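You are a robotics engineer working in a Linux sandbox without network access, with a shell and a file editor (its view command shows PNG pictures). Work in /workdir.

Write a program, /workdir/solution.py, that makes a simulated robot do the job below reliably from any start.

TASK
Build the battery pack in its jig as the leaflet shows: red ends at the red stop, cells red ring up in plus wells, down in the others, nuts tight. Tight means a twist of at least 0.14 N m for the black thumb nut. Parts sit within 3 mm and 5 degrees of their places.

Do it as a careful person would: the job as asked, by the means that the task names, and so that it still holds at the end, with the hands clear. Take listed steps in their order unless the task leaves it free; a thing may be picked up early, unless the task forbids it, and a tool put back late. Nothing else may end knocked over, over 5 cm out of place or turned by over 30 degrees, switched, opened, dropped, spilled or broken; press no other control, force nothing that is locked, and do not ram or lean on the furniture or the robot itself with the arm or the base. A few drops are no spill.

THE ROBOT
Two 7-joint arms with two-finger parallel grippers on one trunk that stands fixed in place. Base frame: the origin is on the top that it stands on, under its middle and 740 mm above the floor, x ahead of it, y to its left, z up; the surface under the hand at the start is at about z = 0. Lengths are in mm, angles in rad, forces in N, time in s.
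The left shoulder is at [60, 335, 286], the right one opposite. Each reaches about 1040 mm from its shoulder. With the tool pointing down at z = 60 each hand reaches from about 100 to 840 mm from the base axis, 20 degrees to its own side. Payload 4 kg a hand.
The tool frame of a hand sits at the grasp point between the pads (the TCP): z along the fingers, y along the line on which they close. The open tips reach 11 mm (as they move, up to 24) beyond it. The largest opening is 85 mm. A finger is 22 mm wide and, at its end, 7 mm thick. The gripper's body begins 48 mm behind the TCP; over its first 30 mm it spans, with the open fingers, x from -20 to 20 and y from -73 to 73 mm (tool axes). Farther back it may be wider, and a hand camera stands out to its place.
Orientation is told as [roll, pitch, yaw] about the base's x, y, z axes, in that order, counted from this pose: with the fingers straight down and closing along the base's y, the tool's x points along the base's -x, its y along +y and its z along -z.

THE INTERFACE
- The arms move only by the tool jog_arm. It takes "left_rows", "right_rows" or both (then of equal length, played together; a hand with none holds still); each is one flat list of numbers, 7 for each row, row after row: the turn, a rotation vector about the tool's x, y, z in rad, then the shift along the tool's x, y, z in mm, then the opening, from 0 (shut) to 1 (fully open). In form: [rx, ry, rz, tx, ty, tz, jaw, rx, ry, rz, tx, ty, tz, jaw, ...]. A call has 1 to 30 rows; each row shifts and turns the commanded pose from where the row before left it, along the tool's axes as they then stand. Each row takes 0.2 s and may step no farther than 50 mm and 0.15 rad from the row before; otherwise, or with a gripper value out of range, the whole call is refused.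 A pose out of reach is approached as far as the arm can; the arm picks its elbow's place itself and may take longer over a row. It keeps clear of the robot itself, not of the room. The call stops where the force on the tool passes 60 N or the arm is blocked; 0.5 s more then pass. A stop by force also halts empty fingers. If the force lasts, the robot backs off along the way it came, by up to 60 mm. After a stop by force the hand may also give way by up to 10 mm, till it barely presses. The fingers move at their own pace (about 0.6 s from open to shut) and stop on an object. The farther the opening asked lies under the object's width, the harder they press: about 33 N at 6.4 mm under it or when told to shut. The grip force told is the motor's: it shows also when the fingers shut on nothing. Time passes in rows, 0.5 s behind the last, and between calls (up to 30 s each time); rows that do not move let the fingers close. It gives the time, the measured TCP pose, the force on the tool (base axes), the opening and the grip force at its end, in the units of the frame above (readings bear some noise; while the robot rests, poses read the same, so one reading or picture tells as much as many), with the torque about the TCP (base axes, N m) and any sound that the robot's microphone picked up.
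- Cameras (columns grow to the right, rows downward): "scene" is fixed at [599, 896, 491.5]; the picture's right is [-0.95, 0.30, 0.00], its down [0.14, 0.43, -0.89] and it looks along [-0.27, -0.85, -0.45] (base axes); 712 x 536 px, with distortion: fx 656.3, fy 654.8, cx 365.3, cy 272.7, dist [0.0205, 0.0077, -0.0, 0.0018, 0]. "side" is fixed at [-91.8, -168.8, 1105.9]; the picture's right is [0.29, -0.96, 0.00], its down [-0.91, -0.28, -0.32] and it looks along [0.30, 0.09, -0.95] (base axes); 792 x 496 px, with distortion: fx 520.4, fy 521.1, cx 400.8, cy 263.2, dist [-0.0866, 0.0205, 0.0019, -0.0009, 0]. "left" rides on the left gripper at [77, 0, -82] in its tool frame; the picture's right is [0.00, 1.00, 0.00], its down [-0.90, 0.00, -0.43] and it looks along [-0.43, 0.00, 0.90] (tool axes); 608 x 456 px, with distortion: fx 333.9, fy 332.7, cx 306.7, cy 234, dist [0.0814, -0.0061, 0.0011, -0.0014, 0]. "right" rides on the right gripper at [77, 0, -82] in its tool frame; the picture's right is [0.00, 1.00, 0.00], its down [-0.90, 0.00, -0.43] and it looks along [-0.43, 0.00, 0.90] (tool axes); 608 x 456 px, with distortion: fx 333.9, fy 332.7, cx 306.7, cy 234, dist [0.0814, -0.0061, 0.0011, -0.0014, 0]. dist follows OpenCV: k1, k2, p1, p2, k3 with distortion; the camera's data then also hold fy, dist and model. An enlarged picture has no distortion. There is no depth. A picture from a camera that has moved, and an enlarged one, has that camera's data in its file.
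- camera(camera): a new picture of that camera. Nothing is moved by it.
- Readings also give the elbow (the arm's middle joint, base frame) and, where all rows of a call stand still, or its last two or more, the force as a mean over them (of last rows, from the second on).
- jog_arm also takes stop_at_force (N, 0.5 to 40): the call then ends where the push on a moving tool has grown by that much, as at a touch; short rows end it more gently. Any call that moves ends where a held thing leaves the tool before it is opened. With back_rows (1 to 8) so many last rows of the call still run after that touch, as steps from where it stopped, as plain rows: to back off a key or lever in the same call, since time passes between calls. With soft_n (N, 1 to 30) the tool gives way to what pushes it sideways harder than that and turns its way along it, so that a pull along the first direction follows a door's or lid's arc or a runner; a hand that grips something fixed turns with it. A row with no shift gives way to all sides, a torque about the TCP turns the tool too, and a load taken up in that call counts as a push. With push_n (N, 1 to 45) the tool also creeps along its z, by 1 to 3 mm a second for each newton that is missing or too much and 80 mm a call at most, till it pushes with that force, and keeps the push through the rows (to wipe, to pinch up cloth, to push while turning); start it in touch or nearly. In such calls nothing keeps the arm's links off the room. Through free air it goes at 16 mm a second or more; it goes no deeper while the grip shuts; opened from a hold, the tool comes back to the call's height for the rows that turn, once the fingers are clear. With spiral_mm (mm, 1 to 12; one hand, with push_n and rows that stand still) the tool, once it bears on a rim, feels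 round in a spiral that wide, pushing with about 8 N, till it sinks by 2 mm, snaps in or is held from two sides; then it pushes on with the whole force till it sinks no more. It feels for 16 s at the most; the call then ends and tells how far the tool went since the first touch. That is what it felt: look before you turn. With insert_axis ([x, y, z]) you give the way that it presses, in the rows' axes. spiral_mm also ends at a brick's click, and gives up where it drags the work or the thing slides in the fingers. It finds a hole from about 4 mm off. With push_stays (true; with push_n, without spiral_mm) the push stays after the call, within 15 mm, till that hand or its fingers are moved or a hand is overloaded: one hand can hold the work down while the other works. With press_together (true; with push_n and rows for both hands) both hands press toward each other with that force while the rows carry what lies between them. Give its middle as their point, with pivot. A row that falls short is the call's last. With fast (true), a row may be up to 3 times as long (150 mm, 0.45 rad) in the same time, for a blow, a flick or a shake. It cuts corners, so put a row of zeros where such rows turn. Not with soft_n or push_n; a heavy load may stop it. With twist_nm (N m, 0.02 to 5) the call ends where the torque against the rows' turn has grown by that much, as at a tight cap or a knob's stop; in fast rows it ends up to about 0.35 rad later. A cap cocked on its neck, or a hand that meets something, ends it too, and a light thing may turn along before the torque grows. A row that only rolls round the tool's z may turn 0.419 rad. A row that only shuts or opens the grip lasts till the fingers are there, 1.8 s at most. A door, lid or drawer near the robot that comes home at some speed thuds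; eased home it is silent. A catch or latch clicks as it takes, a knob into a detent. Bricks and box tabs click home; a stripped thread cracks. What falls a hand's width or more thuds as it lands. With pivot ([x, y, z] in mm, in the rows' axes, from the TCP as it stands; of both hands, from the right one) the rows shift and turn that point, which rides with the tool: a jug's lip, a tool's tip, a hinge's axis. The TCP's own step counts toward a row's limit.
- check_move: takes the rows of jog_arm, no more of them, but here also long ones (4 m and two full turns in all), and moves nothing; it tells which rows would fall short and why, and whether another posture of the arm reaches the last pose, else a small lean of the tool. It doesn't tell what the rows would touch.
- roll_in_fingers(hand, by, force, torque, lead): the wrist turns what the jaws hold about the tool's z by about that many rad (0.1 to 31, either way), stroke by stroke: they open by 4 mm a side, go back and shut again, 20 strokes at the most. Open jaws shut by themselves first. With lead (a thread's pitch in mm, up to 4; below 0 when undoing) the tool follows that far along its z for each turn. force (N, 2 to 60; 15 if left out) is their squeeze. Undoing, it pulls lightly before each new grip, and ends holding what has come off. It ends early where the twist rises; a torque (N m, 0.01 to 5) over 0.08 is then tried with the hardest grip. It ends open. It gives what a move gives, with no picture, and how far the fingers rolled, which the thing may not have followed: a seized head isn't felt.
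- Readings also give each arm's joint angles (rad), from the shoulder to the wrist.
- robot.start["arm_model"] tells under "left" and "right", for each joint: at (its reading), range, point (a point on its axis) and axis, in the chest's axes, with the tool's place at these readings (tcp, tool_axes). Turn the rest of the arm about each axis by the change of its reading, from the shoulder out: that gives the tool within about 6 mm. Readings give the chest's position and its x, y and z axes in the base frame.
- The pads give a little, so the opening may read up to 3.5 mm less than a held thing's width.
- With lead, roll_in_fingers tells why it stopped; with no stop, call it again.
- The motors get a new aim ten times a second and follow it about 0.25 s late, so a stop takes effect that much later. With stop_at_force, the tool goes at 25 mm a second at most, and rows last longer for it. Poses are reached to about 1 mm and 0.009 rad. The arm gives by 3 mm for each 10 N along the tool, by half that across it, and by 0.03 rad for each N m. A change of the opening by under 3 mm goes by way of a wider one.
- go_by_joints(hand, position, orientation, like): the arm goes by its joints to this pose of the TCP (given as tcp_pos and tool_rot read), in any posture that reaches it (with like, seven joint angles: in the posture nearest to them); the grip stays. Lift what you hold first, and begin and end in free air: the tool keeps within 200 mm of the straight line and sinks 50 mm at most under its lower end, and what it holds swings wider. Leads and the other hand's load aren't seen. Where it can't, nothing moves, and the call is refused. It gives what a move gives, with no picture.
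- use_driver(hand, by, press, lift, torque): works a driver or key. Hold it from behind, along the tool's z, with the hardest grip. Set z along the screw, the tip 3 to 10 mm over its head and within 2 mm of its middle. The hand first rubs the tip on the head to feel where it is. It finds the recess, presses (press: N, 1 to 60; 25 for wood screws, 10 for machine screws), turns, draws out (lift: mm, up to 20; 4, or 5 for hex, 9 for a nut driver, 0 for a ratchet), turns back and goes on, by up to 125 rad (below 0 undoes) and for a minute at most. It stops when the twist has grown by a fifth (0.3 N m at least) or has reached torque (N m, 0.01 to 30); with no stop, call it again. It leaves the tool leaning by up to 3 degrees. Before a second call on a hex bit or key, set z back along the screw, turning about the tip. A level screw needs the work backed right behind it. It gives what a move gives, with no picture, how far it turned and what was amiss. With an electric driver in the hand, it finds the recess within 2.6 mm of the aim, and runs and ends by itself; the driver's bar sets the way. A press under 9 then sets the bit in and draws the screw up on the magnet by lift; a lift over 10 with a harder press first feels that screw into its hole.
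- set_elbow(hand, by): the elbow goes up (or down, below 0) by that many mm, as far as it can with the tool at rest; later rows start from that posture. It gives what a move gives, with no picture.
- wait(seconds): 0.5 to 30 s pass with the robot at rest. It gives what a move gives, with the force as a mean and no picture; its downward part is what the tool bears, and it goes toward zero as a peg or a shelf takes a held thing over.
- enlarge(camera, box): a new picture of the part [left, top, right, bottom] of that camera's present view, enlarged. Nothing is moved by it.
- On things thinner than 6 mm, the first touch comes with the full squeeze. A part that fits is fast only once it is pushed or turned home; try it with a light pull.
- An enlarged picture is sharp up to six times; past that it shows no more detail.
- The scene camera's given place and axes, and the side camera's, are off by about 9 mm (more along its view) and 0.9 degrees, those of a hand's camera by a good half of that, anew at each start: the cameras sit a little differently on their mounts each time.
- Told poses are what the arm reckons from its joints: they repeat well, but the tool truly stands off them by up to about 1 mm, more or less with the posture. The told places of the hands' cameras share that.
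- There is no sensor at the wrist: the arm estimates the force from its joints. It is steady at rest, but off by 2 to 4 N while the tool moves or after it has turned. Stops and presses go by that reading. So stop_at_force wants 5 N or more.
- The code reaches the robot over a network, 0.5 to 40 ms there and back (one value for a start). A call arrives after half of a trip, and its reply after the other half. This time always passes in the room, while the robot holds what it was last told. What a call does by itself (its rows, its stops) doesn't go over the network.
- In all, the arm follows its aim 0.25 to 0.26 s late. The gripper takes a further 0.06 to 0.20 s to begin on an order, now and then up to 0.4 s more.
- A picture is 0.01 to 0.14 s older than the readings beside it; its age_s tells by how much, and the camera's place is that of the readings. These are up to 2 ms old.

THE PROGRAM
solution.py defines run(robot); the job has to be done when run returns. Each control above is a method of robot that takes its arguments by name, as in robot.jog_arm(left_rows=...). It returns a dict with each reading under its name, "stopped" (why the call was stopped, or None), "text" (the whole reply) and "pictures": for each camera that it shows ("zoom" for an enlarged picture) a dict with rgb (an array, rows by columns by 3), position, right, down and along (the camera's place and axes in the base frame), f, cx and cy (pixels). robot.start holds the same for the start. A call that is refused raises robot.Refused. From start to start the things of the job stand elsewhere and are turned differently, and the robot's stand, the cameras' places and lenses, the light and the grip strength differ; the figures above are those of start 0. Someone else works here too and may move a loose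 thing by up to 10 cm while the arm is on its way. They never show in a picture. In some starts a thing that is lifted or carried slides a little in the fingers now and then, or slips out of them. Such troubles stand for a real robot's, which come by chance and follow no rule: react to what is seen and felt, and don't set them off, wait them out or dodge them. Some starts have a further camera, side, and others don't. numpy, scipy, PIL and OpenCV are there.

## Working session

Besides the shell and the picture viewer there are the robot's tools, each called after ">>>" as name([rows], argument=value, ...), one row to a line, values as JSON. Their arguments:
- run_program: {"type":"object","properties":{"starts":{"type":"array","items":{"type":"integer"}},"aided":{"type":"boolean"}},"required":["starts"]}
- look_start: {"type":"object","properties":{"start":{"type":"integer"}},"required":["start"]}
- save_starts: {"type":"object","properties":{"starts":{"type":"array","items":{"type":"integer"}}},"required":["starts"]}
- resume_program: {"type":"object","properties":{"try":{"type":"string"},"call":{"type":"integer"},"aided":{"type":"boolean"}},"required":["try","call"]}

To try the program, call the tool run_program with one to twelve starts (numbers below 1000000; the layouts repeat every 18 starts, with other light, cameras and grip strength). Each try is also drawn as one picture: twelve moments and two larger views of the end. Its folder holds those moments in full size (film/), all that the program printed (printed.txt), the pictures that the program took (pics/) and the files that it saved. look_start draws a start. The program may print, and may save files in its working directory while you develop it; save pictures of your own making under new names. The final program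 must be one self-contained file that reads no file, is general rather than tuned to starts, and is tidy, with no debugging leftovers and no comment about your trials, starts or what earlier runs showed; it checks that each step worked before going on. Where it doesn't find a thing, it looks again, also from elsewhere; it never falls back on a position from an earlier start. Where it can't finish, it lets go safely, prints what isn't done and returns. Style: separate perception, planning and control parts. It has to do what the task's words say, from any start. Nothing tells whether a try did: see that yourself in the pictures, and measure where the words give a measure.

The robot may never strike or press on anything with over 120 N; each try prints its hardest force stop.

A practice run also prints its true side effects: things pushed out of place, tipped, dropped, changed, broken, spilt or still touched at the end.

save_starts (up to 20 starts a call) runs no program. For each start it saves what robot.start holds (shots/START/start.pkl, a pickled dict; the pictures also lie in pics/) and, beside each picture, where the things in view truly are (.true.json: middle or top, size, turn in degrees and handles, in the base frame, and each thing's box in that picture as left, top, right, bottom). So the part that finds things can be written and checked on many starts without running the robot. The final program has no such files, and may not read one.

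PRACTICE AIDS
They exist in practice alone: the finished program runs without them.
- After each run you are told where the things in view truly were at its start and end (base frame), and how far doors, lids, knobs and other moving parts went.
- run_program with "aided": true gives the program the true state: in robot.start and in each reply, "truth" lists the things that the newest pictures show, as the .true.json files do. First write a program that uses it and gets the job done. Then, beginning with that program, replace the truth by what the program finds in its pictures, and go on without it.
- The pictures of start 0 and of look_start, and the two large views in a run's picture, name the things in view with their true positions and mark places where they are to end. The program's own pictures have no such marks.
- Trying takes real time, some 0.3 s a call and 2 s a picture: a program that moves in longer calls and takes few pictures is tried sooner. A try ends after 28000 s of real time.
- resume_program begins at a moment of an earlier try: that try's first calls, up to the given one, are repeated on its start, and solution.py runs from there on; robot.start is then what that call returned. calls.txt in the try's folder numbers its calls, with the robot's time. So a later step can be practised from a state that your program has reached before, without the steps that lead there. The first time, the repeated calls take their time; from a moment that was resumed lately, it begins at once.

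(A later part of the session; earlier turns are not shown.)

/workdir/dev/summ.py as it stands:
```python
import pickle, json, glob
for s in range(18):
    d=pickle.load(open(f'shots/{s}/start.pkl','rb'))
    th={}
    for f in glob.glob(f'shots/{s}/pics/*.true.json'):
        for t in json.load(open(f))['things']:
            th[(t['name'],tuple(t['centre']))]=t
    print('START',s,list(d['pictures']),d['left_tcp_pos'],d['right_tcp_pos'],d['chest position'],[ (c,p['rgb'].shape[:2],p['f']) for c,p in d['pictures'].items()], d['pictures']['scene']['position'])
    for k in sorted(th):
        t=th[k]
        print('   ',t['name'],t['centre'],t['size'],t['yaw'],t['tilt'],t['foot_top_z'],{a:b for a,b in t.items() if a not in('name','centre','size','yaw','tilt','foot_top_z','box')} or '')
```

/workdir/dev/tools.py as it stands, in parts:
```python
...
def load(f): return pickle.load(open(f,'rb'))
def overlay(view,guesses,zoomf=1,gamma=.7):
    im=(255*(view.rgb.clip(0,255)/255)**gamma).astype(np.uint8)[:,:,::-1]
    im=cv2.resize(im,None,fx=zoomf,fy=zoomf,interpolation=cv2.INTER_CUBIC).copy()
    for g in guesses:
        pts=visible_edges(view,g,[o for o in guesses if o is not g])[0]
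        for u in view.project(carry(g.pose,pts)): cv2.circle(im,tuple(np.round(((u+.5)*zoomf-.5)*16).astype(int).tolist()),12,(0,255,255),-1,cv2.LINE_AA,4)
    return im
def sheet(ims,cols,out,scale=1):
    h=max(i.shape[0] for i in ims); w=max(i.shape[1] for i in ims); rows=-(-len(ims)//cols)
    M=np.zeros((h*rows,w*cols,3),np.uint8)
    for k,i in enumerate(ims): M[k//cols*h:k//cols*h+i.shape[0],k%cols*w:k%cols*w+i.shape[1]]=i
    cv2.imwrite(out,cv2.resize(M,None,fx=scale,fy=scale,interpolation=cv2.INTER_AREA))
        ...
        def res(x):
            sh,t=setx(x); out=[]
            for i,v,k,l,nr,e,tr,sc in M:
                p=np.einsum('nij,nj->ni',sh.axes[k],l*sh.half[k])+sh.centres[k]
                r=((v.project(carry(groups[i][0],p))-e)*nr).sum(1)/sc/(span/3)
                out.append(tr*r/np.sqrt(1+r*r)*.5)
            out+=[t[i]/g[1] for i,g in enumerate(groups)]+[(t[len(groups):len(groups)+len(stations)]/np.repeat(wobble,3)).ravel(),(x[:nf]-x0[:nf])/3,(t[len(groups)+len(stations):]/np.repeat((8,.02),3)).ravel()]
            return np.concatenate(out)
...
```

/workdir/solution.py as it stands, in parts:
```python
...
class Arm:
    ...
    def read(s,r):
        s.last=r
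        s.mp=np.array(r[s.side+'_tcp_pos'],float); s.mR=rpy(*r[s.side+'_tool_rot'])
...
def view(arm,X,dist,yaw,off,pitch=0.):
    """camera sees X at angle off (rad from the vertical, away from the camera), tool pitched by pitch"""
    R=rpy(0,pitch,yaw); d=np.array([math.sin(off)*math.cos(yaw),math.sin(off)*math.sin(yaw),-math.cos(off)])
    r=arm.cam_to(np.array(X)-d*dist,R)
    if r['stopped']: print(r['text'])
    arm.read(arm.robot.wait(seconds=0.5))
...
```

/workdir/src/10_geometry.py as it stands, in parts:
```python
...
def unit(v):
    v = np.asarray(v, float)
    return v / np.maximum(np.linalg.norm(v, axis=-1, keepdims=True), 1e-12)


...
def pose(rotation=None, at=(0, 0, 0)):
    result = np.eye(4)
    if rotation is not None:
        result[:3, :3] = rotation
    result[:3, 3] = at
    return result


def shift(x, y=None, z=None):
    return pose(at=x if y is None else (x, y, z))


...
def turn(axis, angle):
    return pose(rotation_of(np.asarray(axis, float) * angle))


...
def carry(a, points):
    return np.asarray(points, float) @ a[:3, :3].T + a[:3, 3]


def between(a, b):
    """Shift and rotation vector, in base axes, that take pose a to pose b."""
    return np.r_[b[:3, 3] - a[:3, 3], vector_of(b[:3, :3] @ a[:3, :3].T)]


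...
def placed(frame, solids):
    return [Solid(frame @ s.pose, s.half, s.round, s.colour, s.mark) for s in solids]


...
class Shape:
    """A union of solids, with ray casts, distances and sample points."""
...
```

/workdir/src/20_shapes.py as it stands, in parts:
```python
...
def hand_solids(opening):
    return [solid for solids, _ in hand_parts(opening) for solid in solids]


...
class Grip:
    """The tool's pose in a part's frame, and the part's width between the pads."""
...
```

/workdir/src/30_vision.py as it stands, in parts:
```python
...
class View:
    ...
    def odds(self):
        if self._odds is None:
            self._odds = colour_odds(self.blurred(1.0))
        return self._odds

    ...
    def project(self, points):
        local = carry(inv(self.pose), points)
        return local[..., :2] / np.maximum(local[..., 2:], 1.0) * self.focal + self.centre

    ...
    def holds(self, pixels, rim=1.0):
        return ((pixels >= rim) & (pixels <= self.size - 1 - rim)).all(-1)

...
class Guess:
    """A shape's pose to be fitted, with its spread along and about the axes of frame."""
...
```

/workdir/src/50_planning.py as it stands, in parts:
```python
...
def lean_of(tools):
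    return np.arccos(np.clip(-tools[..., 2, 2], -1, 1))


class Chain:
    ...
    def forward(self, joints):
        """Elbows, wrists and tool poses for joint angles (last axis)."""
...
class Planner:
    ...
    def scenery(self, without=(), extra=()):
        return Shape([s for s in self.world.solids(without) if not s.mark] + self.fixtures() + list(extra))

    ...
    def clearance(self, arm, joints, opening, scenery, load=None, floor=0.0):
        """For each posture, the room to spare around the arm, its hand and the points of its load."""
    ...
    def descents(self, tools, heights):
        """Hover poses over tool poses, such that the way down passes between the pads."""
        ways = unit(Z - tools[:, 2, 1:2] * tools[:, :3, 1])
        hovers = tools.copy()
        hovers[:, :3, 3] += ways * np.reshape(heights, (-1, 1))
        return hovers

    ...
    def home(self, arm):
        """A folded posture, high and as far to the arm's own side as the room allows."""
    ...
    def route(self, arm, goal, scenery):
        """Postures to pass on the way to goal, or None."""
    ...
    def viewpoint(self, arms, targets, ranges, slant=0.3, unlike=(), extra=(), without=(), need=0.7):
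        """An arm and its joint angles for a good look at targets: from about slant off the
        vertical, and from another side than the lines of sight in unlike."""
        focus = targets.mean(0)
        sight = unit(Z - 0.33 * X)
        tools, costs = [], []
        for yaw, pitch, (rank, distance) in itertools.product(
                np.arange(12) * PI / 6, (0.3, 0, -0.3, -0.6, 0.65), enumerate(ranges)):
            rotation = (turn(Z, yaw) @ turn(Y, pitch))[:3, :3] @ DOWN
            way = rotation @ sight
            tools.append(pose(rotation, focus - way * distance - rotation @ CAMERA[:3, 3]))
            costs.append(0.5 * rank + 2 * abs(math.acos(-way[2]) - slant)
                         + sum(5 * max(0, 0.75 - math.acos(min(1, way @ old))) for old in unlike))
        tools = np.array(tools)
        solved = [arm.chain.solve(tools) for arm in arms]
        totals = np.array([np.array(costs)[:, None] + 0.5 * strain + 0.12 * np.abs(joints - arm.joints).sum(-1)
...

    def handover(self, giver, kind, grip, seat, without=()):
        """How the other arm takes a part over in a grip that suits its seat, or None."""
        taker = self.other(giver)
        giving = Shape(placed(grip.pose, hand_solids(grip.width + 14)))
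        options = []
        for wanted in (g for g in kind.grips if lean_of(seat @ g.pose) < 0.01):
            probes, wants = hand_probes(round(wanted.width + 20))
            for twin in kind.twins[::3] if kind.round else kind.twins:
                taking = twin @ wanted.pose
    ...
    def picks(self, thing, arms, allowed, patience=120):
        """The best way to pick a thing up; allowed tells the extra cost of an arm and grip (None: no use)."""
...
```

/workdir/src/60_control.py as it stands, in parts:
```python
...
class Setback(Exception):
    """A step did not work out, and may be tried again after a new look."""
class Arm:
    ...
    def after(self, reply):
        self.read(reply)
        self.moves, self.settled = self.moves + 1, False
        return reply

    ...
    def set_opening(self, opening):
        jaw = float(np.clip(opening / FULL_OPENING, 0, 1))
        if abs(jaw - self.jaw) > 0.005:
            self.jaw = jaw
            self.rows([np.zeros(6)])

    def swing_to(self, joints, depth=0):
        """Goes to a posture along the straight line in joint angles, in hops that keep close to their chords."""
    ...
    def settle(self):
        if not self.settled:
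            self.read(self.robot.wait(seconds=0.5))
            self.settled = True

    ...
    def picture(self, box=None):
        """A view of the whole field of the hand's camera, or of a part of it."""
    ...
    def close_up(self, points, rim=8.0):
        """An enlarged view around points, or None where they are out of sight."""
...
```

```bash
cd /workdir; sed -i 's/np.arange(12) \* PI \/ 6, (0.3, 0, -0.3, -0.6, 0.65), enumerate(ranges)/np.arange(12) * PI \/ 6, (0.3, 0, -0.3, -0.6, -0.85, 0.65, 0.95, 1.25), enumerate(ranges)/' src/50_planning.py
cat > src/40_world.py <<'E'
# =============================================================================
# Perception: what is where on the table
# =============================================================================

@dataclass(eq=False)
class Thing:
    kind: Kind
    pose: np.ndarray
    seated: bool = False

    @property
    def middle(self):
        return carry(self.pose, self.kind.middle)

    @property
    def skin(self):
        return carry(self.pose, self.kind.skin)


def fence(points):
    """The convex outline of points, as rows of inward normal and offset."""
    corners = cv2.convexHull(np.asarray(points, np.float32)[:, :2].copy())[:, 0].astype(float)
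    normals = unit(np.roll(corners, -1, 0) - corners)[:, ::-1] * [-1, 1]
    return np.c_[normals, -(normals * corners).sum(1)]


def depth_in(outline, points):
    return (points[..., :2] @ outline[:, :2].T + outline[:, 2]).min(-1)


class World:
    """The things known so far, and how far the table reaches: walls may stand anywhere beyond it."""
    GRID = np.stack(np.meshgrid(np.arange(-500, 1401, 20.0), np.arange(-1200, 1201, 20.0), 0.0, indexing="ij"),
                    -1)[:, :, 0]

    def __init__(self, robot_ground):
        self.things = []
        self.robot_ground = robot_ground
        self.table_seen = np.zeros(self.GRID.shape[:2], bool)
        self.table = self.room = fence(robot_ground)

    def of(self, kind):
        return [thing for thing in self.things if thing.kind is kind]

    @property
    def floor(self):
        """Until the tall leaflet is found, the arms stay above its height."""
        return 0.0 if self.of(LEAFLET) else 285.0

    def solids(self, without=()):
        return [s for thing in self.things if thing not in without for s in placed(thing.pose, thing.kind.solids)]

    def inside(self, points):
        return depth_in(self.room, points) + 20

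    def table_points(self):
        return self.GRID[depth_in(self.table, self.GRID) > 0]

    def chart(self, view):
        """Widens the known table top by what a view shows of it."""
        pixels = view.project(self.GRID)
        shown = view.holds(pixels, 3) & (unit(view.eye - self.GRID)[..., 2] > 0.3)
        columns, rows = np.round(pixels[shown]).astype(int).T
        top = cv2.erode((view.odds[..., TABLE] > 0.6).astype(np.uint8), np.ones((3, 3), np.uint8))
        self.table_seen[shown] |= top[rows, columns] > 0
        solid = cv2.morphologyEx(self.table_seen.astype(np.uint8), cv2.MORPH_OPEN, np.ones((3, 3), np.uint8))
        count, labels, stats, _ = cv2.connectedComponentsWithStats(solid)
        points = self.GRID[(labels > 0) & (stats[labels, cv2.CC_STAT_AREA] > 40)]
        if len(points):
            self.table, self.room = fence(points), fence(np.vstack([points, self.robot_ground]))
E
cat > dev/exp1.py <<'E'
import pickle, os, time
exec(open('/workdir/dev/tools.py').read())
def log(*a): print(*a,flush=True)
def fmt(step): return str(np.round(step*[1,1,1,1e3,1e3,1e3],2))
def rel(a,b): return between(np.eye(4),inv(a)@b)
def P(x,y,z,yaw=0,pitch=0): return shift(x,y,z)@turn(Z,math.radians(yaw))@turn(Y,math.radians(pitch))
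class Job:
    def __init__(self, robot):
        self.robot=robot; self.n=0
        self.arms=[Arm(robot,s) for s in ('left','right')]
        self.world=World(np.array([[-300,-480,0],[-300,480,0],[790,680,0],[790,-680,0],[-80,680,0],[-80,-680,0.]]))
        self.world.table=self.world.room
        self.plan=Planner(self.world,self.arms)
    def dump(self,name,views,guesses):
        self.n+=1
        sheet([overlay(v,guesses) for v in views],len(views),f'd{self.n:03d}_{name}.png')
        pickle.dump(([(v.rgb.astype(np.float16),v.focal,v.centre,v.told,v.pose,v.station) for v in views],[g.pose for g in guesses]),open(f'd{self.n:03d}_{name}.pkl','wb'))
    def calibrate(self,arm):
        views=[arm.picture(),arm.picture([0,290,221,456]),arm.picture([387,290,608,456])]
        for v in views: v.wobble=(7,.01)
        g=Guess(OPEN_FINGERS,arm.pose,[.001]*3+[1e-6]*3); fit([g],views[:1],10)
        for v in views[1:]: v.pose=v.told@inv(views[0].told)@views[0].pose
        fit([g],views[1:],1.5); arm.mount=inv(views[1].told)@views[1].pose; log(arm.side,'mount',fmt(rel(np.eye(4),arm.mount)),g.support)
    def bodies(self,arm):
        return arm.solids()+(placed(arm.pose@inv(arm.grip.pose),arm.held.kind.solids) if arm.held else [])
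    def travel(self,arm,joints,stay=False):
        other=self.plan.other(arm)
        if np.abs(joints-arm.joints).max()<.02: return
        t=time.process_time()
        ways=self.plan.route(arm,joints,self.plan.scenery(extra=self.bodies(other)))
        if not stay and np.abs(other.joints-other.home).max()>.05 and (ways is None or len(ways)>1 or self.plan.clearance(arm,joints,arm.opening,Shape(other.solids()))[0]<35):
            self.travel(other,other.home,True); ways=self.plan.route(arm,joints,self.plan.scenery(extra=self.bodies(other)))
        log('travel',arm.side,None if ways is None else len(ways),'%.2fs'%(time.process_time()-t),arm.chain.forward(joints)[2][:3,3].round(),joints.round(2))
        if ways is None: raise Setback('no route')
        for w in ways:
            if not arm.swing_to(w): log(arm.reply['text']); raise Setback('stopped')
        if np.abs(arm.joints-joints).max()>.03: log('  posture off',arm.joints-joints)
    def screens(self,views,without):
        b=Shape([s for a in self.arms for s in a.solids() if True]+self.world.solids(without))
        for v in views: v.blockers=b
    def refine(self,thing,views,span,spread=(4,4,3,.08,.08,.08)):
        g=Guess(thing.kind.shape,thing.pose,spread)
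        for v in views: v.blockers=Shape(v.robot+self.world.solids([thing]))
        fit([g],views,span); log(' refine',thing.kind.name,fmt(between(thing.pose,g.pose)),'sup %.2f n %d'%(g.support,g.count),fmt(g.doubt)); thing.pose=g.pose; self.dump('refine',views,[g])
    def zoom(self,arm,points,rim=8):
        v=arm.close_up(points,rim)
        if v: v.robot=[s for a in self.arms for s in a.solids()]
        return v
    def pick(self,thing,allowed):
        p=self.plan.picks(thing,self.arms,allowed); arm=p.reach.arm
        arm.set_opening(FULL_OPENING); self.travel(arm,p.reach.joints)
        v1=self.zoom(arm,thing.skin); self.refine(thing,[v1],5)
        tool=thing.pose@p.twin@p.grip.pose
        arm.jog(self.plan.descents(tool[None],55 if thing.kind is not CASE else 75)[0]); v2=self.zoom(arm,thing.skin); self.refine(thing,[v1,v2],2)
        tool=thing.pose@p.twin@p.grip.pose
        arm.set_opening(p.reach.opening)
        arm.jog(self.plan.descents(tool[None],25)[0]); ok=arm.jog(tool,4,stop_at_force=10); log(' descended',ok,arm.stopped,fmt(between(tool,arm.pose)),arm.force)
        arm.set_opening(0); log(' shut',arm.opening,arm.reply[arm.side+'_gripper_force'],arm.force)
        arm.held=thing; arm.grip=Grip(inv(thing.pose@p.twin)@arm.pose,p.grip.width); self.world.things.remove(thing)
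        arm.jog(shift(0,0,25)@arm.pose,8); arm.jog(p.reach.hover); log(' lifted',arm.opening,arm.stopped)
        self.inhand(arm); return arm
    def held_guess(self,arm): return Guess(arm.held.kind.shape,arm.pose@inv(arm.grip.pose),(4,.6,4,.01,.08,.01),arm.pose)
    def inhand(self,arm):
        v=self.zoom(arm,carry(arm.pose,arm.load())); v.wobble=(.05,.0002); v.blockers=Shape(v.robot); g=self.held_guess(arm); old=g.pose; fit([g],[v],4)
        log(' inhand',fmt(rel(old,g.pose)),'sup %.2f n %d'%(g.support,g.count),fmt(g.doubt)); self.dump('inhand',[v],[g]); arm.grip.pose=inv(g.pose)@arm.pose
    def handover(self,giver,seat):
        t=time.process_time(); h=self.plan.handover(giver,giver.held.kind,giver.grip,seat); taker=h.reach.arm; log('handover %.1fs'%(time.process_time()-t))
        self.travel(giver,h.joints); taker.set_opening(FULL_OPENING); self.travel(taker,h.reach.joints,True)
        own=self.zoom(giver,carry(giver.pose,giver.load())); g=self.held_guess(giver); v=self.zoom(taker,carry(g.pose,giver.held.kind.skin))
        own.wobble=(.05,.0002); v.wobble=(1.2,.004); own.blockers=v.blockers=Shape(v.robot); seen=v.pose.copy(); old=g.pose; fit([g],[own,v],4); self.dump('handover',[own,v],[g])
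        log(' seen',fmt(rel(old,g.pose)),fmt(between(seen,v.pose)),g.support)
        part=seen@inv(v.pose)@g.pose; tool=part@h.grip.pose
        taker.jog(tool@shift(-35*Z)); taker.set_opening(h.reach.opening); ok=taker.jog(tool,4,stop_at_force=10); log(' in',ok,taker.force)
        taker.set_opening(0); log(' shut',taker.opening,taker.force,giver.force)
        taker.held,taker.grip=giver.held,Grip(inv(part)@taker.pose,h.grip.width); giver.set_opening(giver.grip.width+16); giver.held=None
        giver.jog(giver.pose@shift(-70*Z)); log(' apart',taker.opening,giver.stopped); giver.set_opening(FULL_OPENING); self.inhand(taker); return taker
    def align(self,arm,eye,base,seat,lift,span,name):
        kind=arm.held.kind
        arm.settle(); pts=carry(arm.pose,arm.load()); goal=carry(base.pose@seat,kind.skin)
        own=self.zoom(arm,np.vstack([pts,base.skin])); own2=self.zoom(arm,pts); own.wobble=own2.wobble=(.05,.0002); pts=carry(arm.pose,arm.load())
        side=self.zoom(eye,np.vstack([pts,base.skin])); side.wobble=(1.2,.004)
        views=[own,own2,side]; res=[]
        for vs in (views[:2],views):
            for v in vs: v.blockers=Shape(v.robot+self.world.solids([base])); v.pose=v.told@(arm.mount if v is not side else eye.mount)
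            g=self.held_guess(arm); b=Guess(base.kind.shape,base.pose,(1.5,1.5,.6,.002,.002,.01)); fit([g,b],vs,span)
            e=rel(b.pose@seat,g.pose); res.append(e); log(' ',name,len(vs),'part in seat',fmt(e),'sup %.2f %.2f n %d %d'%(g.support,b.support,g.count,b.count),'base moved',fmt(between(base.pose,b.pose)))
        self.dump(name,views,[g,b]); arm.grip.pose=inv(g.pose)@arm.pose
        return b.pose,g.pose
    def put(self,arm,base,seat,entry,miss=(0,0,0)):
        kind=arm.held.kind; r=self.plan.put(arm,kind,arm.grip,base.pose@seat); eye=self.plan.other(arm); thing=arm.held
        twin=inv(base.pose@seat)@r.tool@inv(arm.grip.pose); seat=seat@twin
        self.travel(arm,r.joints)
        low=shift(0,0,entry+6)@r.tool; extra=arm.solids()+placed(low,hand_solids(arm.opening))+placed(r.tool,hand_solids(arm.opening+20))
        t=time.process_time(); targets=carry(low@inv(arm.grip.pose),kind.skin[::max(1,len(kind.skin)//40)])
        vp=self.plan.viewpoint([eye],targets,(300,360,430),1.0,[unit(targets.mean(0)-carry(low,CAMERA[:3,3]))],extra,need=.3); log('observer %.1fs'%(time.process_time()-t))
        eye.set_opening(FULL_OPENING); self.travel(eye,vp[1],True)
        def goto(b,g,h,**kw): return arm.jog(shift(0,0,h)@b@shift(miss[0],miss[1],0)@seat@turn(Z,miss[2])@inv(g)@arm.pose,**kw)
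        arm.jog(shift(0,0,entry+22)@r.tool)
        b,g=self.align(arm,eye,base,seat,0,4,'high'); goto(b,g,entry+5)
        b,g=self.align(arm,eye,base,seat,0,1.5,'low'); goto(b,g,entry+3)
        goal=b@seat@arm.grip.pose
        ok=arm.jog(shift(0,0,-(entry+3+8))@arm.pose,1.5,stop_at_force=8); log(' insert',ok,arm.stopped,'tool vs seat',fmt(between(goal,arm.pose)),arm.force,arm.opening); log('   ',arm.reply['text'][:300].replace('\n',' | '))
        b,g=self.align(arm,eye,base,seat,0,2,'in')
        if between(goal,arm.pose)[2]>6:
            arm.rows([np.zeros(6)]*2,push_n=10,spiral_mm=3); log(' spiral',fmt(between(goal,arm.pose)),arm.reply['text'][:500].replace('\n',' | '))
            b,g=self.align(arm,eye,base,seat,0,2,'in2')
        if kind is NUT:
            for k in range(3):
                arm.after(self.robot.roll_in_fingers(hand=arm.side,by=30,force=15,torque=.18,lead=.7)); log(' roll',fmt(between(goal,arm.pose)),{k:v for k,v in arm.reply.items() if not k.startswith(('left_','right_','text','pictures','chest'))})
                if arm.stopped: break
            arm.jaw=arm.opening/FULL_OPENING; g=arm.pose@inv(arm.grip.pose)
        arm.set_opening(arm.grip.width+9); arm.held=None
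        arm.jog(shift(0,0,30)@arm.pose,10); arm.jog(r.hover); arm.set_opening(FULL_OPENING)
        thing.pose=g; thing.seated=True; pts=np.vstack([thing.skin,base.skin]); views=[self.zoom(arm,pts),self.zoom(eye,pts)]; views[1].wobble=(1.2,.004)
        for v in views: v.blockers=Shape(v.robot+self.world.solids([base]))
        G=Guess(kind.shape,g,(2,2,3,.03,.03,.02)); B=Guess(base.kind.shape,b,(1.5,1.5,.6,.002,.002,.01)); fit([G,B],views,3); self.dump('seated',views,[G,B])
        log(' SEATED',kind.name,fmt(rel(B.pose@seat,G.pose)),'sup %.2f %.2f'%(G.support,B.support)); thing.pose=G.pose; base.pose=B.pose; self.world.things.append(thing)
def run(robot):
    J=Job(robot); W=J.world
    case=Thing(CASE,P(502.5,-379,4,-161,-2.7)); jig=Thing(JIG,P(360,-10,0,-90))
    cells=[Thing(CELL,P(*p)) for p in ((489,116,0),(395,200,6),(494,190,6),(415,289,6),(415,370,6),(570,433,0))]
    links=[Thing(LINK,P(329,411,0,-28)),Thing(LINK,P(459,414,0,24)),Thing(LINK,P(205,372,3,8,-9))]; nuts=[Thing(NUT,P(192,28,0)),Thing(NUT,P(140,175,0))]
    frame,board,cover=Thing(FRAME,P(473,-58,0,77)),Thing(BOARD,P(291,-301,18,78)),Thing(COVER,P(148,-220,4,174,2.4))
    W.things=[case,jig,frame,board,cover,Thing(LEAFLET,P(665,-18,0,-81)),Thing(CELL_HOLDER,P(360,270,0)),Thing(BIN,P(680,570,0,3))]+cells+links+nuts
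    for a in J.arms: a.home=J.plan.home(a); log(a.side,a.home); J.calibrate(a)
    steps=[(case,jig,shift(0,0,8),16)]+[(c,case,shift(WELL_X[k],0,4),32) for c,k in zip(cells,(0,2,4))]+[(c,case,shift(WELL_X[k],0,74.5)@turn(X,PI),32) for c,k in zip(cells[3:],(1,3,5))]
    steps+=[(frame,case,shift(0,0,58),50)]+[(l,case,shift(x,0,74.5),6) for l,x in zip(links,POCKET_X)]+[(board,case,shift(0,0,88.3),20),(cover,case,shift(0,0,80.3),14)]+[(n,case,shift(x,0,100.3),9) for n,x in zip(nuts,(84,-84))]
    first=0
    if robot.start['clock']>1:
        first,mounts,poses,homes=pickle.load(open(os.environ.get('CK','/workdir/tmp/ck.pkl'),'rb'))
    for k,(thing,base,seat,entry) in enumerate(steps):
        log('====',k,thing.kind.name,'clock',J.arms[0].reply['clock'],J.arms[1].reply['clock'],'cpu %.0f'%time.process_time())
        S=base.pose@seat; flip=seat[2,2]<0
        def allowed(arm,grip):
            if flip: return 0 if arm.side=='left' else None
            return 0 if lean_of(S@grip.pose)<.01 else None
        arm=J.pick(thing,allowed)
        if flip: arm=J.handover(arm,S)
        J.put(arm,base,seat,entry)
E
cat > dev/build.sh <<'E'
#!/bin/bash
# usage: dev/build.sh [extra files]  -> solution.py
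cd /workdir; python3 - "$@" <<'P'
import sys,glob
fs=[f for f in sorted(glob.glob('src/*.py')) if not (len(sys.argv)>1 and sys.argv[1].startswith('dev/exp') and '70_' in f)]+sys.argv[1:]
open('solution.py','w').write('\n\n\n'.join(open(f).read().strip('\n') for f in fs)+'\n')
P
E
chmod +x dev/build.sh; dev/build.sh dev/exp1.py; python3 dev/summ.py 2>/dev/null | head -20; OMP_NUM_THREADS=1 python3 -c "import solution"
```

```text
START 0 ['scene', 'right', 'left', 'side'] [423.6, 178.1, 338.5] [437.3, -142.4, 268.3] [0.0, -0.2, 285.8] [('scene', (536, 712), 656.3), ('right', (456, 608), 333.9), ('left', (456, 608), 333.9), ('side', (496, 792), 520.4)] [599.  896.  491.5]
    black thumb nut [140.0, 175.0, 6.0] [20.0, 20.0, 11.0] -28.0 0 [0.0, 11.0] 
    black thumb nut [192.0, 28.0, 6.0] [20.0, 20.0, 11.0] 50.0 0 [0.0, 11.0] 
    blue pack cover [148.0, -220.0, 14.0] [186.0, 39.0, 20.0] 174.0 2 [0.0, 28.0] 
    cell case [502.0, -379.0, 58.0] [186.0, 32.0, 108.0] -161.0 3 [0.0, 116.0] 
    green balance board [291.0, -301.0, 23.0] [186.0, 32.0, 9.0] 78.0 0 [18.0, 27.0] 
    leaflet [665.0, -18.0, 133.0] [420.0, 193.0, 265.0] -81.0 0 [0.0, 265.0] 
    orange cell link [205.0, 372.0, 10.0] [40.0, 14.0, 14.0] 6.0 10 [0.0, 21.0] 
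    orange cell link [329.0, 411.0, 7.0] [40.0, 14.0, 14.0] -28.0 0 [0.0, 14.0] 
    orange cell link [459.0, 414.0, 7.0] [40.0, 14.0, 14.0] -158.0 0 [0.0, 14.0] 
    red-ringed cell [395.0, 200.0, 41.0] [21.0, 21.0, 70.0] -90.0 0 [6.0, 77.0] 
    red-ringed cell [415.0, 289.0, 41.0] [21.0, 21.0, 70.0] 49.0 0 [6.0, 77.0] 
    red-ringed cell [415.0, 370.0, 41.0] [21.0, 21.0, 70.0] -109.0 0 [6.0, 77.0] 
    red-ringed cell [489.0, 116.0, 35.0] [21.0, 21.0, 70.0] 41.0 0 [0.0, 71.0] 
    red-ringed cell [494.0, 190.0, 41.0] [21.0, 21.0, 70.0] 39.0 0 [6.0, 77.0] 
    red-ringed cell [570.0, 433.0, 35.0] [21.0, 21.0, 70.0] -140.0 0 [0.0, 71.0] 
    white cell frame [473.0, -58.0, 9.0] [186.0, 32.0, 19.0] 77.0 0 [0.0, 19.0] 
START 1 ['scene', 'right', 'left', 'side'] [389.0, 442.5, 317.5] [374.3, -35.9, 335.1] [-0.0, -0.1, 285.8] [('scene', (536, 712), 680.8), ('right', (456, 608), 333.9), ('left', (456, 608), 333.9), ('side', (496, 792), 648.1)] [  67.5 1044.4  407.5]
    black thumb nut [147.0, 356.0, 6.0] [20.0, 20.0, 11.0] -30.0 0 [0.0, 11.0] 
    blue pack cover [197.0, -6.0, 10.0] [186.0, 39.0, 20.0] -26.0 0 [0.0, 20.0] 
```

>>> run_program(starts=[0])

```text
start 0: the program crashed; ended at 503 s after 416 calls; force stops 0; side effects: bp link1 is still touched; picture: runs/007_start0/film.png
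truly, at the start (base frame, mm): cell case middle [502.0, -379.0, 58.0], turned -161.0 degrees; white cell frame middle [473.0, -58.0, 9.0], turned 77.0 degrees; green balance board middle [291.0, -301.0, 23.0], turned 78.0 degrees; blue pack cover middle [148.0, -220.0, 14.0], turned 174.0 degrees; red-ringed cell middle [415.0, 370.0, 41.0], turned -109.0 degrees; red-ringed cell middle [415.0, 289.0, 41.0], turned 49.0 degrees; red-ringed cell middle [395.0, 200.0, 41.0], turned -90.0 degrees; red-ringed cell middle [570.0, 433.0, 35.0], turned -140.0 degrees; red-ringed cell middle [489.0, 116.0, 35.0], turned 41.0 degrees; red-ringed cell middle [494.0, 190.0, 41.0], turned 39.0 degrees; orange cell link middle [205.0, 372.0, 10.0], turned 6.0 degrees; orange cell link middle [329.0, 411.0, 7.0], turned -28.0 degrees; orange cell link middle [459.0, 414.0, 7.0], turned -158.0 degrees; black thumb nut middle [140.0, 175.0, 6.0], turned -28.0 degrees; black thumb nut middle [192.0, 28.0, 6.0], turned 50.0 degrees; leaflet middle [665.0, -18.0, 133.0], turned -81.0 degrees
truly, at the end (base frame, mm): cell case middle [360.0, -10.0, 62.0], turned -90.0 degrees; white cell frame middle [360.0, -10.0, 77.0], turned 90.0 degrees; green balance board middle [291.0, -301.0, 23.0], turned 78.0 degrees; blue pack cover middle [148.0, -220.0, 14.0], turned 174.0 degrees; red-ringed cell middle [360.0, 2.0, 47.0], turned -36.0 degrees; red-ringed cell middle [360.0, -48.0, 47.0], turned -79.0 degrees; red-ringed cell middle [360.0, -23.0, 47.0], turned -120.0 degrees; red-ringed cell middle [360.0, 52.0, 47.0], turned 169.0 degrees; red-ringed cell middle [361.0, -73.0, 47.0], turned -49.0 degrees; red-ringed cell middle [360.0, 27.0, 47.0], turned 11.0 degrees; orange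 cell link middle [205.0, 372.0, 10.0], turned 6.0 degrees; orange cell link middle [330.0, 411.0, 148.0], turned -28.0 degrees; orange cell link middle [459.0, 414.0, 7.0], turned -158.0 degrees; black thumb nut middle [140.0, 175.0, 6.0], turned -28.0 degrees; black thumb nut middle [192.0, 28.0, 6.0], turned 50.0 degrees; cell holder middle [360.0, 270.0, 11.0], turned -90.0 degrees
t [ 0.54  1.11 71.97 -1.23 -5.36 -5.66] sup 0.95 0.00 n 494 0 base moved [0. 0. 0. 0. 0. 0.]
  high 3 part in seat [ 1.22  1.51 71.51 -2.82 -5.52 -7.37] sup 0.94 0.95 n 705 315 base moved [-0.51  0.63  0.45 -0.19  0.58  1.67]
  low 2 part in seat [-0.56 -1.09 55.93 -2.86  4.4   2.93] sup 0.92 0.00 n 481 0 base moved [0. 0. 0. 0. 0. 0.]
  low 3 part in seat [ 0.1  -0.26 55.34 -3.68  3.64  1.09] sup 0.90 0.96 n 683 301 base moved [-0.88  0.65  0.56  0.05  0.26  1.8 ]
 insert False stopped in row 7 (right hand): the force on the tool changed by as much as was asked; the commanded pose now lies on the row's line, as far along as the tool got tool vs seat [ 0.59  0.05  1.82 -0.02  5.79  1.45] [0.7 0.6 0.5] 32.0
    clock: 477.7 | left_tcp_pos: [471.1, 55.3, 289.2] | left_tool_rot: [-0.002, -0.606, -2.616] | left_force: [0.2, 0.2, 0.0] | left_moment: [-0.07, 0.11, 0.0] | left_gripper_width: 85.2 | left_gripper_force: 0.0 | left_joint angles: [0.309, 0.742, -0.019, 0.997, -0.442, 1.806, -0.866] | left_elbow: [331.8, 249.0, 596.
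  in 2 part in seat [-1.09  0.26  2.1  -3.93  2.42  2.46] sup 0.98 0.57 n 491 16 base moved [-0.18  0.24  0.08 -0.18 -0.2   0.68]
  in 3 part in seat [-0.79  0.47  2.24 -4.24 -2.12  1.77] sup 0.97 0.88 n 693 273 base moved [-0.5   0.55 -0.12  1.95  1.15  1.39]
 SEATED cell frame [-0.43  0.35  1.75  0.35  2.03 -1.59] sup 0.93 0.92
==== 8 cell link clock 465.4 485.1 cpu 29
travel left 1 0.02s [329. 411. 169.] [-0.3   0.14  0.    2.22 -0.    0.78  0.79]
 refine cell link [-1.71  1.48 -3.52 58.91 59.63 -9.5 ] sup 0.89 n 145 [ 0.41  0.41  0.92 11.01 30.47  2.31]
 refine cell link [   1.58   -0.85    3.12 -100.06 -127.69   -2.99] sup 0.76 n 387 [0.32 0.28 0.44 5.35 9.99 1.37]
 descended True None [-0.58 -0.12 -0.6  -1.    0.09  2.58] [-0.7  0.8  0.3]
 shut 12.0 32.2 [-0.4  1.2  0.3]
 lifted 12.0 None
 inhand [  0.48  -0.28   0.23   2.21 -26.6    2.16] sup 0.75 n 88 [0.22 0.14 0.26 4.19 6.87 5.74]
Traceback (most recent call last):
  File "solution.py", line 1426, in run
    J.put(arm,base,seat,entry)
    ~~~~~^^^^^^^^^^^^^^^^^^^^^
  File "solution.py", line 1378, in put
    twin=inv(base.pose@seat)@r.tool@inv(arm.grip.pose); seat=seat@twin
                             ^^^^^^
AttributeError: 'NoneType' object has no attribute 'tool'
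```

```bash
cd /workdir; cut -c1-230 runs/007_start0/printed.txt | grep -v "clock:" | sed 's/stopped in row \([0-9]*\).*as the tool got/STOP\1/' | head -150
```

```text
left [-0.7   0.04  0.    1.52 -0.    1.58  0.  ]
left mount [-3.75 -3.89 -4.8   3.85  7.25 -0.8 ] 0.8441558441558441
right [-0.7   0.04 -0.    1.52  0.    1.58  0.  ]
right mount [-1.88  2.14 -2.48  4.03 -8.36  3.42] 0.8543543543543544
==== 0 cell case clock 0.0 0.0 cpu 1
travel right 1 0.01s [ 504. -378.  184.] [-0.1   0.48 -0.    1.65  0.02  1.06  0.42]
 refine cell case [-2.63  1.34  0.21 21.14  5.1   4.76] sup 0.94 n 207 [0.44 0.42 0.44 2.34 3.32 1.3 ]
 refine cell case [-0.13  0.06 -0.03  0.9   0.46 -0.12] sup 0.93 n 405 [0.29 0.28 0.3  1.63 2.29 0.89]
 descended True None [ 0.45 -0.24  0.01 -1.2  -1.62 -5.64] [ 0.8  0.7 -2.1]
 shut 32.0 32.8 [ 0.9  0.1 -1. ]
 lifted 32.0 None
 inhand [-0.99  0.37 -0.17 -1.88  3.66  1.85] sup 0.97 n 104 [0.16 0.13 0.15 2.82 2.57 0.47]
travel left 1 0.01s [313. 542. 400.] [-0.7   0.04  0.    1.52 -0.    1.58  0.  ]
  posture off [ 0.17 -0.    0.18  0.   -0.01  0.    0.01]
travel right 1 0.06s [360. -11. 185.] [ 0.82  0.43 -0.    1.72  0.01  0.99  0.74]
observer 0.0s
travel left 1 0.03s [475.  45. 216.] [ 0.33  0.81  0.    1.11 -0.44  1.64 -0.79]
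  high 2 part in seat [ 0.24  0.2  39.08 -9.86  4.4  -2.01] sup 0.94 1.00 n 204 166 base moved [ 0.01  0.3  -0.24 -1.72 -0.24 -0.94]
  high 3 part in seat [ 2.5   0.64 38.93  0.17  4.55 -1.64] sup 0.93 0.93 n 537 331 base moved [-0.02  2.45 -0.17 -2.03 -1.27 -1.2 ]
  low 2 part in seat [-1.83 -0.44 21.29 -6.2  -6.55 -2.22] sup 0.94 1.00 n 204 208 base moved [ 0.01  0.35 -0.32 -3.48 -0.4  -0.9 ]
  low 3 part in seat [-0.14  0.08 21.13  5.06 -5.98 -1.79] sup 0.91 0.95 n 527 371 base moved [-0.04  1.16 -0.19 -5.25 -2.18 -1.25]
 insert False STOP17 tool vs seat [ 0.   -0.49  0.67  3.21  2.39  5.56] [-
  in 2 part in seat [-1.13  0.05  0.57  1.59  0.44  5.72] sup 0.96 0.92 n 202 237 base moved [-0.11  0.3  -0.3  -2.23  1.81 -1.15]
  in 3 part in seat [ 0.36  0.14  0.5  -0.41  0.98  6.24] sup 0.95 0.86 n 532 382 base moved [-0.16  1.65 -0.26 -3.19 -0.71 -1.52]
 SEATED cell case [ 0.64  0.3  -0.34  2.1  -2.53  5.6 ] sup 0.91 0.91
==== 1 cell clock 36.9 52.2 cpu 5
travel right 1 0.03s [ 313. -542.  400.] [-0.7   0.04 -0.    1.52  0.    1.58  0.  ]
  posture off [ 0.16 -0.    0.17  0.01 -0.   -0.    0.01]
travel left 1 0.08s [489. 116. 210.] [ 0.46  0.49  0.    1.54 -0.    1.12 -0.46]
 refine cell [ 0.17 -0.04  0.67  1.21  2.05 -0.01] sup 0.87 n 139 [ 0.43  0.43  0.51  1.55  1.52 80.  ]
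 refine cell [-0.01  0.02 -0.16  0.07 -0.54 -2.41] sup 0.84 n 277 [ 0.29  0.29  0.33  1.15  1.14 79.75]
 descended True None [-1.07  0.41 -1.41  0.73  3.49  2.01] [-0.5 -0.4 -0.1]
 shut 21.2 33.0 [-0.1  0.2  0.1]
 lifted 21.2 None
 inhand [-0.88 -0.19 -0.22 -7.   -6.26 -0.04] sup 0.71 n 110 [ 0.14  0.1   0.2   1.47  1.97 10.  ]
travel left 1 0.03s [360. -72. 214.] [0.93 0.53 0.   1.45 0.01 1.16 0.63]
observer 0.0s
travel right 1 0.01s [ 443. -213.  210.] [-0.17  0.68 -0.    1.58 -0.62  1.52 -0.64]
  high 2 part in seat [-0.99 -0.17 54.43 -3.62 -2.55  3.56] sup 0.84 0.87 n 209 325 base moved [ 0.46 -0.29  0.31  1.83  0.49 -2.54]
  high 3 part in seat [-0.92 -0.01 54.7  -1.59 -2.02  3.53] sup 0.86 0.84 n 280 625 base moved [ 0.46 -0.22  0.25  2.64  0.34 -2.5 ]
  low 2 part in seat [ 1.02 -0.03 36.9  -2.16 -2.57  3.14] sup 0.84 0.86 n 210 334 base moved [ 0.29 -0.47  0.36  1.54  1.64 -2.13]
  low 3 part in seat [ 0.94  0.12 36.78 -0.08 -3.39  3.1 ] sup 0.85 0.85 n 266 635 base moved [ 0.3  -0.47  0.54  2.68  1.48 -2.08]
 insert False STOP28 tool vs seat [-0.07  0.13 -0.04 -5.05  2.42 -5.26] [-1
  in 2 part in seat [  0.9    0.04   0.36  -3.34 -16.84  -6.82] sup 0.89 0.84 n 102 307 base moved [ 0.4  -0.36  0.09  0.14  2.52 -0.97]
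  in 3 part in seat [  0.69   0.02   0.09  -3.26 -16.7   -6.15] sup 0.87 0.86 n 124 545 base moved [ 0.46 -0.42  0.42  1.77  2.53 -1.63]
 SEATED cell [  0.47   0.84   0.15   9.55 -11.43  -5.13] sup 0.89 0.85
==== 2 cell clock 98.0 81.2 cpu 7
travel left 1 0.01s [395. 200. 210.] [ 0.37  0.24  0.    1.93 -0.    0.98  0.68]
 refine cell [-0.07  0.76  0.59  0.06  1.24  0.04] sup 0.83 n 107 [ 0.51  0.5   0.59  5.8   5.47 80.  ]
 refine cell [ 0.15 -0.38 -0.04 -1.75 -0.99 -4.8 ] sup 0.90 n 249 [ 0.35  0.35  0.37  4.16  3.79 79.47]
 descended True None [ 0.4  -0.4   0.35 -1.92  0.   -2.64] [-1.4 -0.3 -2. ]
 shut 20.8 32.6 [-1.8  0.  -1.9]
 lifted 20.8 None
 inhand [-0.14  0.19 -0.35  3.25  0.18 -0.  ] sup 0.92 n 136 [ 0.09  0.11  0.17  1.64  1.33 10.  ]
travel left 1 0.02s [360. -22. 216.] [ 0.86  0.45  0.    1.59 -0.    1.11  0.71]
  posture off [-0.02  0.   -0.04  0.    0.02 -0.   -0.02]
observer 0.0s
travel right 1 0.01s [ 443. -163.  210.] [-0.07  0.67 -0.    1.61 -0.68  1.47 -0.69]
  high 2 part in seat [ -0.61  -0.11  54.15  -7.27 -11.7    0.  ] sup 0.91 0.96 n 210 219 base moved [ 0.08 -0.28  0.46  3.22  0.65  0.05]
  high 3 part in seat [-0.48 -0.09 54.59 -6.76 -9.47  0.1 ] sup 0.94 0.89 n 293 546 base moved [ 0.08 -0.31  0.26  2.3   0.72 -0.04]
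  low 2 part in seat [-0.42 -0.24 37.06 -3.48 -1.63  1.35] sup 0.88 0.95 n 204 233 base moved [-0.11 -0.33  0.38  4.95  0.46 -0.32]
  low 3 part in seat [-0.28 -0.14 37.22 -1.64 -0.44  1.36] sup 0.95 0.89 n 294 558 base moved [-0.12 -0.32  0.41  4.45  0.63 -0.32]
 insert False STOP28 tool vs seat [-0.06 -0.7   0.09 -1.1   3.8   1.24] [-0
  in 2 part in seat [ 0.36 -0.11  0.24 -5.67 -8.49  3.89] sup 0.92 0.93 n 123 181 base moved [ 0.06 -0.83  0.13  1.92  0.33 -2.82]
  in 3 part in seat [  0.57  -0.08   0.19  -5.07 -10.63   3.94] sup 0.93 0.91 n 163 459 base moved [ 0.07 -0.69  0.23  3.12  0.3  -2.85]
 SEATED cell [ 0.32  0.31  0.11  3.82 -9.98  3.26] sup 0.98 0.90
==== 3 cell clock 135.2 118.7 cpu 10
travel left 1 0.01s [494. 190. 210.] [ 0.31  0.44  0.    1.62 -0.    1.08  0.74]
 refine cell [0.   0.41 0.99 3.89 0.65 0.01] sup 0.87 n 137 [ 0.43  0.43  0.52  1.58  1.56 80.  ]
 refine cell [ 0.13  0.07 -0.19 -0.34 -0.51  2.68] sup 0.85 n 283 [ 0.29  0.29  0.34  1.2   1.17 79.72]
 descended True None [-0.54 -0.03  0.1  -0.82 -0.88  2.91] [-1.2 -0.5  0.2]
 shut 20.8 32.8 [-0.9 -0.7  0.6]
 lifted 20.8 None
 inhand [-0.19 -0.56 -3.24 -0.54 -3.26 -0.  ] sup 0.76 n 113 [ 0.12  0.14  0.21  1.96  1.61 10.  ]
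travel left 1 0.02s [361.  28. 218.] [0.79 0.37 0.   1.7  0.01 1.07 0.78]
  posture off [-0.02  0.   -0.04  0.    0.02 -0.   -0.02]
observer 0.0s
travel right 1 0.01s [ 443. -114.  211.] [ 0.03  0.66 -0.    1.61 -0.73  1.42 -0.75]
  high 2 part in seat [-0.19  0.63 54.6  -1.94 -2.5   1.69] sup 0.88 0.99 n 209 178 base moved [-0.42  0.84 -0.75  0.64  0.28  0.13]
  high 3 part in seat [-0.97  0.71 54.43 -0.66 -1.94  2.13] sup 0.87 0.91 n 275 457 base moved [-0.42  0.17 -0.65  0.95  0.19 -0.3 ]
  low 2 part in seat [ 0.79 -0.18 37.09 -2.18 -3.83 -6.39] sup 0.86 0.98 n 196 192 base moved [-0.29  0.73 -0.49  0.82  0.63  0.28]
  low 3 part in seat [-0.16  0.02 36.87  1.22 -2.72 -6.09] sup 0.88 0.91 n 270 469 base moved [-0.31 -0.05 -0.4   0.82  0.83 -0.01]
 insert False STOP27 tool vs seat [-0.37 -0.23  0.15  4.55 -1.07  2.51] [-0
  in 2 part in seat [ 0.81 -0.04  0.22 -3.1  -8.33  1.59] sup 0.90 0.96 n 125 177 base moved [-0.29  0.34 -0.41  1.01  0.88  1.  ]
  in 3 part in seat [ 0.89 -0.06  0.26 -3.74 -6.43  1.78] sup 0.92 0.90 n 168 415 base moved [-0.26  0.44 -0.4  -0.34 -0.08  0.82]
 SEATED cell [-0.12  0.58  0.11  6.06 -9.09  2.65] sup 0.98 0.90
==== 4 cell clock 172.6 156.1 cpu 12
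travel left 1 0.02s [415. 289. 210.] [ 0.11  0.23  0.    1.93 -0.    0.98  0.41]
 refine cell [-0.42  0.73  0.53  2.7   1.04 -0.03] sup 0.87 n 132 [ 0.43  0.43  0.52  1.65  1.54 80.  ]
 refine cell [ 0.14 -0.1  -0.06  0.04 -0.44 -3.07] sup 0.84 n 269 [ 0.28  0.29  0.33  1.21  1.12 79.8 ]
 descended True None [ 0.14  0.06 -0.37 -4.47  0.41  1.1 ] [ 0.5  0.3 -0.4]
 shut 20.8 32.6 [0.1 0.7 0.1]
 lifted 20.8 None
 inhand [-0.21 -0.29 -0.19 -8.05 -3.59 -0.02] sup 0.90 n 135 [ 0.11  0.08  0.16  1.25  1.55 10.  ]
handover 0.4s
travel left 1 0.03s [421. 180. 215.] [-0.42  0.96  0.    2.02 -1.16  1.63  1.42]
travel right 3 0.06s [420.  40. 215.] [ 0.16  0.96  0.    2.12  1.41 -1.56 -0.07]
solution.py:1323: UserWarning: Gimbal lock detected. Setting third angle to zero since it is not possible to uniquely determine all angles.
  if not arm.swing_to(w): log(arm.reply['text']); raise Setback('stopped')
solution.py:1355: UserWarning: Gimbal lock detected. Setting third angle to zero since it is not possible to uniquely determine all angles.
  self.travel(giver,h.joints); taker.set_opening(FULL_OPENING); self.travel(taker,h.reach.joints,True)
  posture off [-0.04  0.01 -0.05  0.    0.01  0.04  0.02]
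 seen [-0.15 -0.01 -0.27  0.66 -1.6   0.  ] [ 0.14 -0.39 -1.28  1.73 -0.08  6.05] 0.8976744186046511
 in True [0.9 2.9 0.4]
 shut 20.8 [ 2.  -1.1  1.2] [-3.2  1.3 -1.8]
 apart 20.8 None
 inhand [  0.17  -1.2   -1.58 -23.51  -3.4    0.06] sup 0.94 n 122 [ 0.1   0.47  0.55  5.87 10.    1.66]
travel left 1 0.01s [313. 542. 400.] [-0.7   0.04  0.    1.52 -0.    1.58  0.  ]
  posture off [ 0.05 -0.    0.05  0.   -0.01  0.    0.01]
travel right 3 0.13s [360. -48. 213.] [ 0.74  0.33 -0.    1.78 -0.02  1.01  0.84]
  posture off [-0.03  0.   -0.03  0.    0.01 -0.   -0.01]
observer 0.0s
travel left 1 0.01s [443.  95. 203.] [ 0.07  0.68  0.    1.61 -0.76  1.38 -0.76]
  high 2 part in seat [  0.52   0.27 -53.55   1.02   6.68   8.31] sup 0.98 0.93 n 159 161 base moved [-0.1   0.56 -0.02 -0.82 -0.01  2.69]
  high 3 part in seat [  0.59   2.12 -50.91  36.2    5.81   8.47] sup 0.91 0.93 n 200 413 base moved [-0.1  -0.59  0.06 -2.01 -0.21  3.01]
  low 2 part in seat [  0.19  -3.02 -39.22 -30.34  -1.32  -0.52] sup 1.00 0.98 n 64 169 base moved [-0.35 -0.72  0.01 -0.73  1.23  2.65]
  low 3 part in seat [  0.16   0.49 -36.9    1.48   0.29  -0.53] sup 0.99 0.92 n 117 419 base moved [-0.34  0.11  0.1  -0.87  0.78  2.63]
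 insert False STOP27 tool vs seat [-0.18 -0.98 -0.25  0.38  1.27 -0.19] [-
  in 2 part in seat [  0.38   2.36   2.16 -23.85  -1.7   -1.33] sup 0.95 1.00 n 39 111 base moved [-0.55  0.04  0.18 -1.2   0.13  1.78]
  in 3 part in seat [  0.28  -0.26   0.8  -23.82   0.26  -1.26] sup 1.00 0.93 n 48 350 base moved [-0.52 -1.18  0.17 -2.14 -0.56  1.89]
 SEATED cell [  0.23   0.41   0.38 -15.27  -0.23  -1.57] sup 1.00 0.96
==== 5 cell clock 244.7 261.2 cpu 16
travel left 1 0.02s [415. 370. 210.] [-0.12  0.23  0.    1.93 -0.    0.98 -0.41]
 refine cell [-0.15  0.25  1.    0.16  2.18 -0.1 ] sup 0.81 n 124 [ 0.43  0.43  0.53  1.52  1.54 80.  ]
 refine cell [ 0.15 -0.04 -0.3   0.53 -0.63 10.22] sup 0.75 n 246 [ 0.29  0.29  0.4   1.16  1.2  78.15]
 descended True None [ 1.29  0.53  0.6  -5.96  3.46 -1.12] [ 1.1 -1.1 -1.8]
 shut 21.2 32.3 [ 1.6 -0.7 -1.5]
 lifted 21.2 None
 inhand [-0.73 -0.31 -1.33  4.25 -7.32  0.09] sup 0.76 n 120 [ 0.12  0.1   0.19  1.53  1.81 10.  ]
handover 0.3s
travel left 1 0.02s [498. 181. 215.] [-0.36  1.    0.    1.79 -1.24  1.68 -1.91]
travel right 3 0.06s [500.  40. 215.] [ 0.13  0.99  0.    1.85  1.44 -1.53 -0.29]
  posture off [-0.04  0.01 -0.05 -0.    0.02  0.04  0.01]
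 seen [ 0.12 -0.47  0.38 -8.    2.13 -0.01] [-0.17 -0.4  -1.35  2.86  0.21 -4.41] 0.925764192139738
 in True [ 0.9 -0.6 -1.2]
 shut 21.2 [ 1.5 -0.7 -0.5] [ 0.   3.  -1.2]
 apart 21.2 None
 inhand [ 0.54  0.75 -1.46 23.72 -2.21 -0.01] sup 0.93 n 123 [ 0.09  0.47  0.54  5.78 10.    1.56]
travel left 1 0.02s [313. 542. 400.] [-0.7   0.04  0.    1.52 -0.    1.58  0.  ]
travel right 3 0.29s [360.   2. 214.] [ 0.83  0.41 -0.    1.66 -0.01  1.06  0.75]
  posture off [-0.03 -0.   -0.04  0.    0.01 -0.   -0.01]
observer 0.1s
travel left 1 0.02s [442. 145. 203.] [-0.04  0.67  0.    1.62 -0.7   1.43 -0.7 ]
  high 2 part in seat [ -0.85  -0.67 -53.61  -5.02  -3.35   2.26] sup 1.00 0.92 n 162 171 base moved [-0.25  0.44  0.36 -2.28  0.17  0.54]
  high 3 part in seat [ -0.93  -2.24 -51.71 -25.32  -2.42   2.17] sup 0.95 0.91 n 226 445 base moved [-0.25  0.35  0.51 -0.09  0.06  0.55]
  low 2 part in seat [  0.7    1.6  -38.33  16.3    3.81  -7.36] sup 0.90 0.99 n 62 198 base moved [-0.1   0.21  0.39 -4.02  0.29 -0.24]
  low 3 part in seat [  0.92  -0.01 -36.13  -4.25  -1.67  -7.23] sup 0.96 0.92 n 127 480 base moved [-0.12  0.13  0.64 -0.23  0.51 -0.17]
 insert False STOP27 tool vs seat [ 0.02 -0.72 -0.41 -4.42  2.97 -2.21] [ 
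  in 2 part in seat [-0.39 -2.05  2.22  9.   -3.85  1.14] sup 0.98 0.96 n 42 144 base moved [-0.28 -0.55  0.62 -3.17  1.49 -0.5 ]
  in 3 part in seat [-0.46  0.98 -0.46 22.87 -0.89  0.98] sup 0.87 0.92 n 46 412 base moved [-0.28 -0.57  0.61 -2.92  1.27 -0.63]
```

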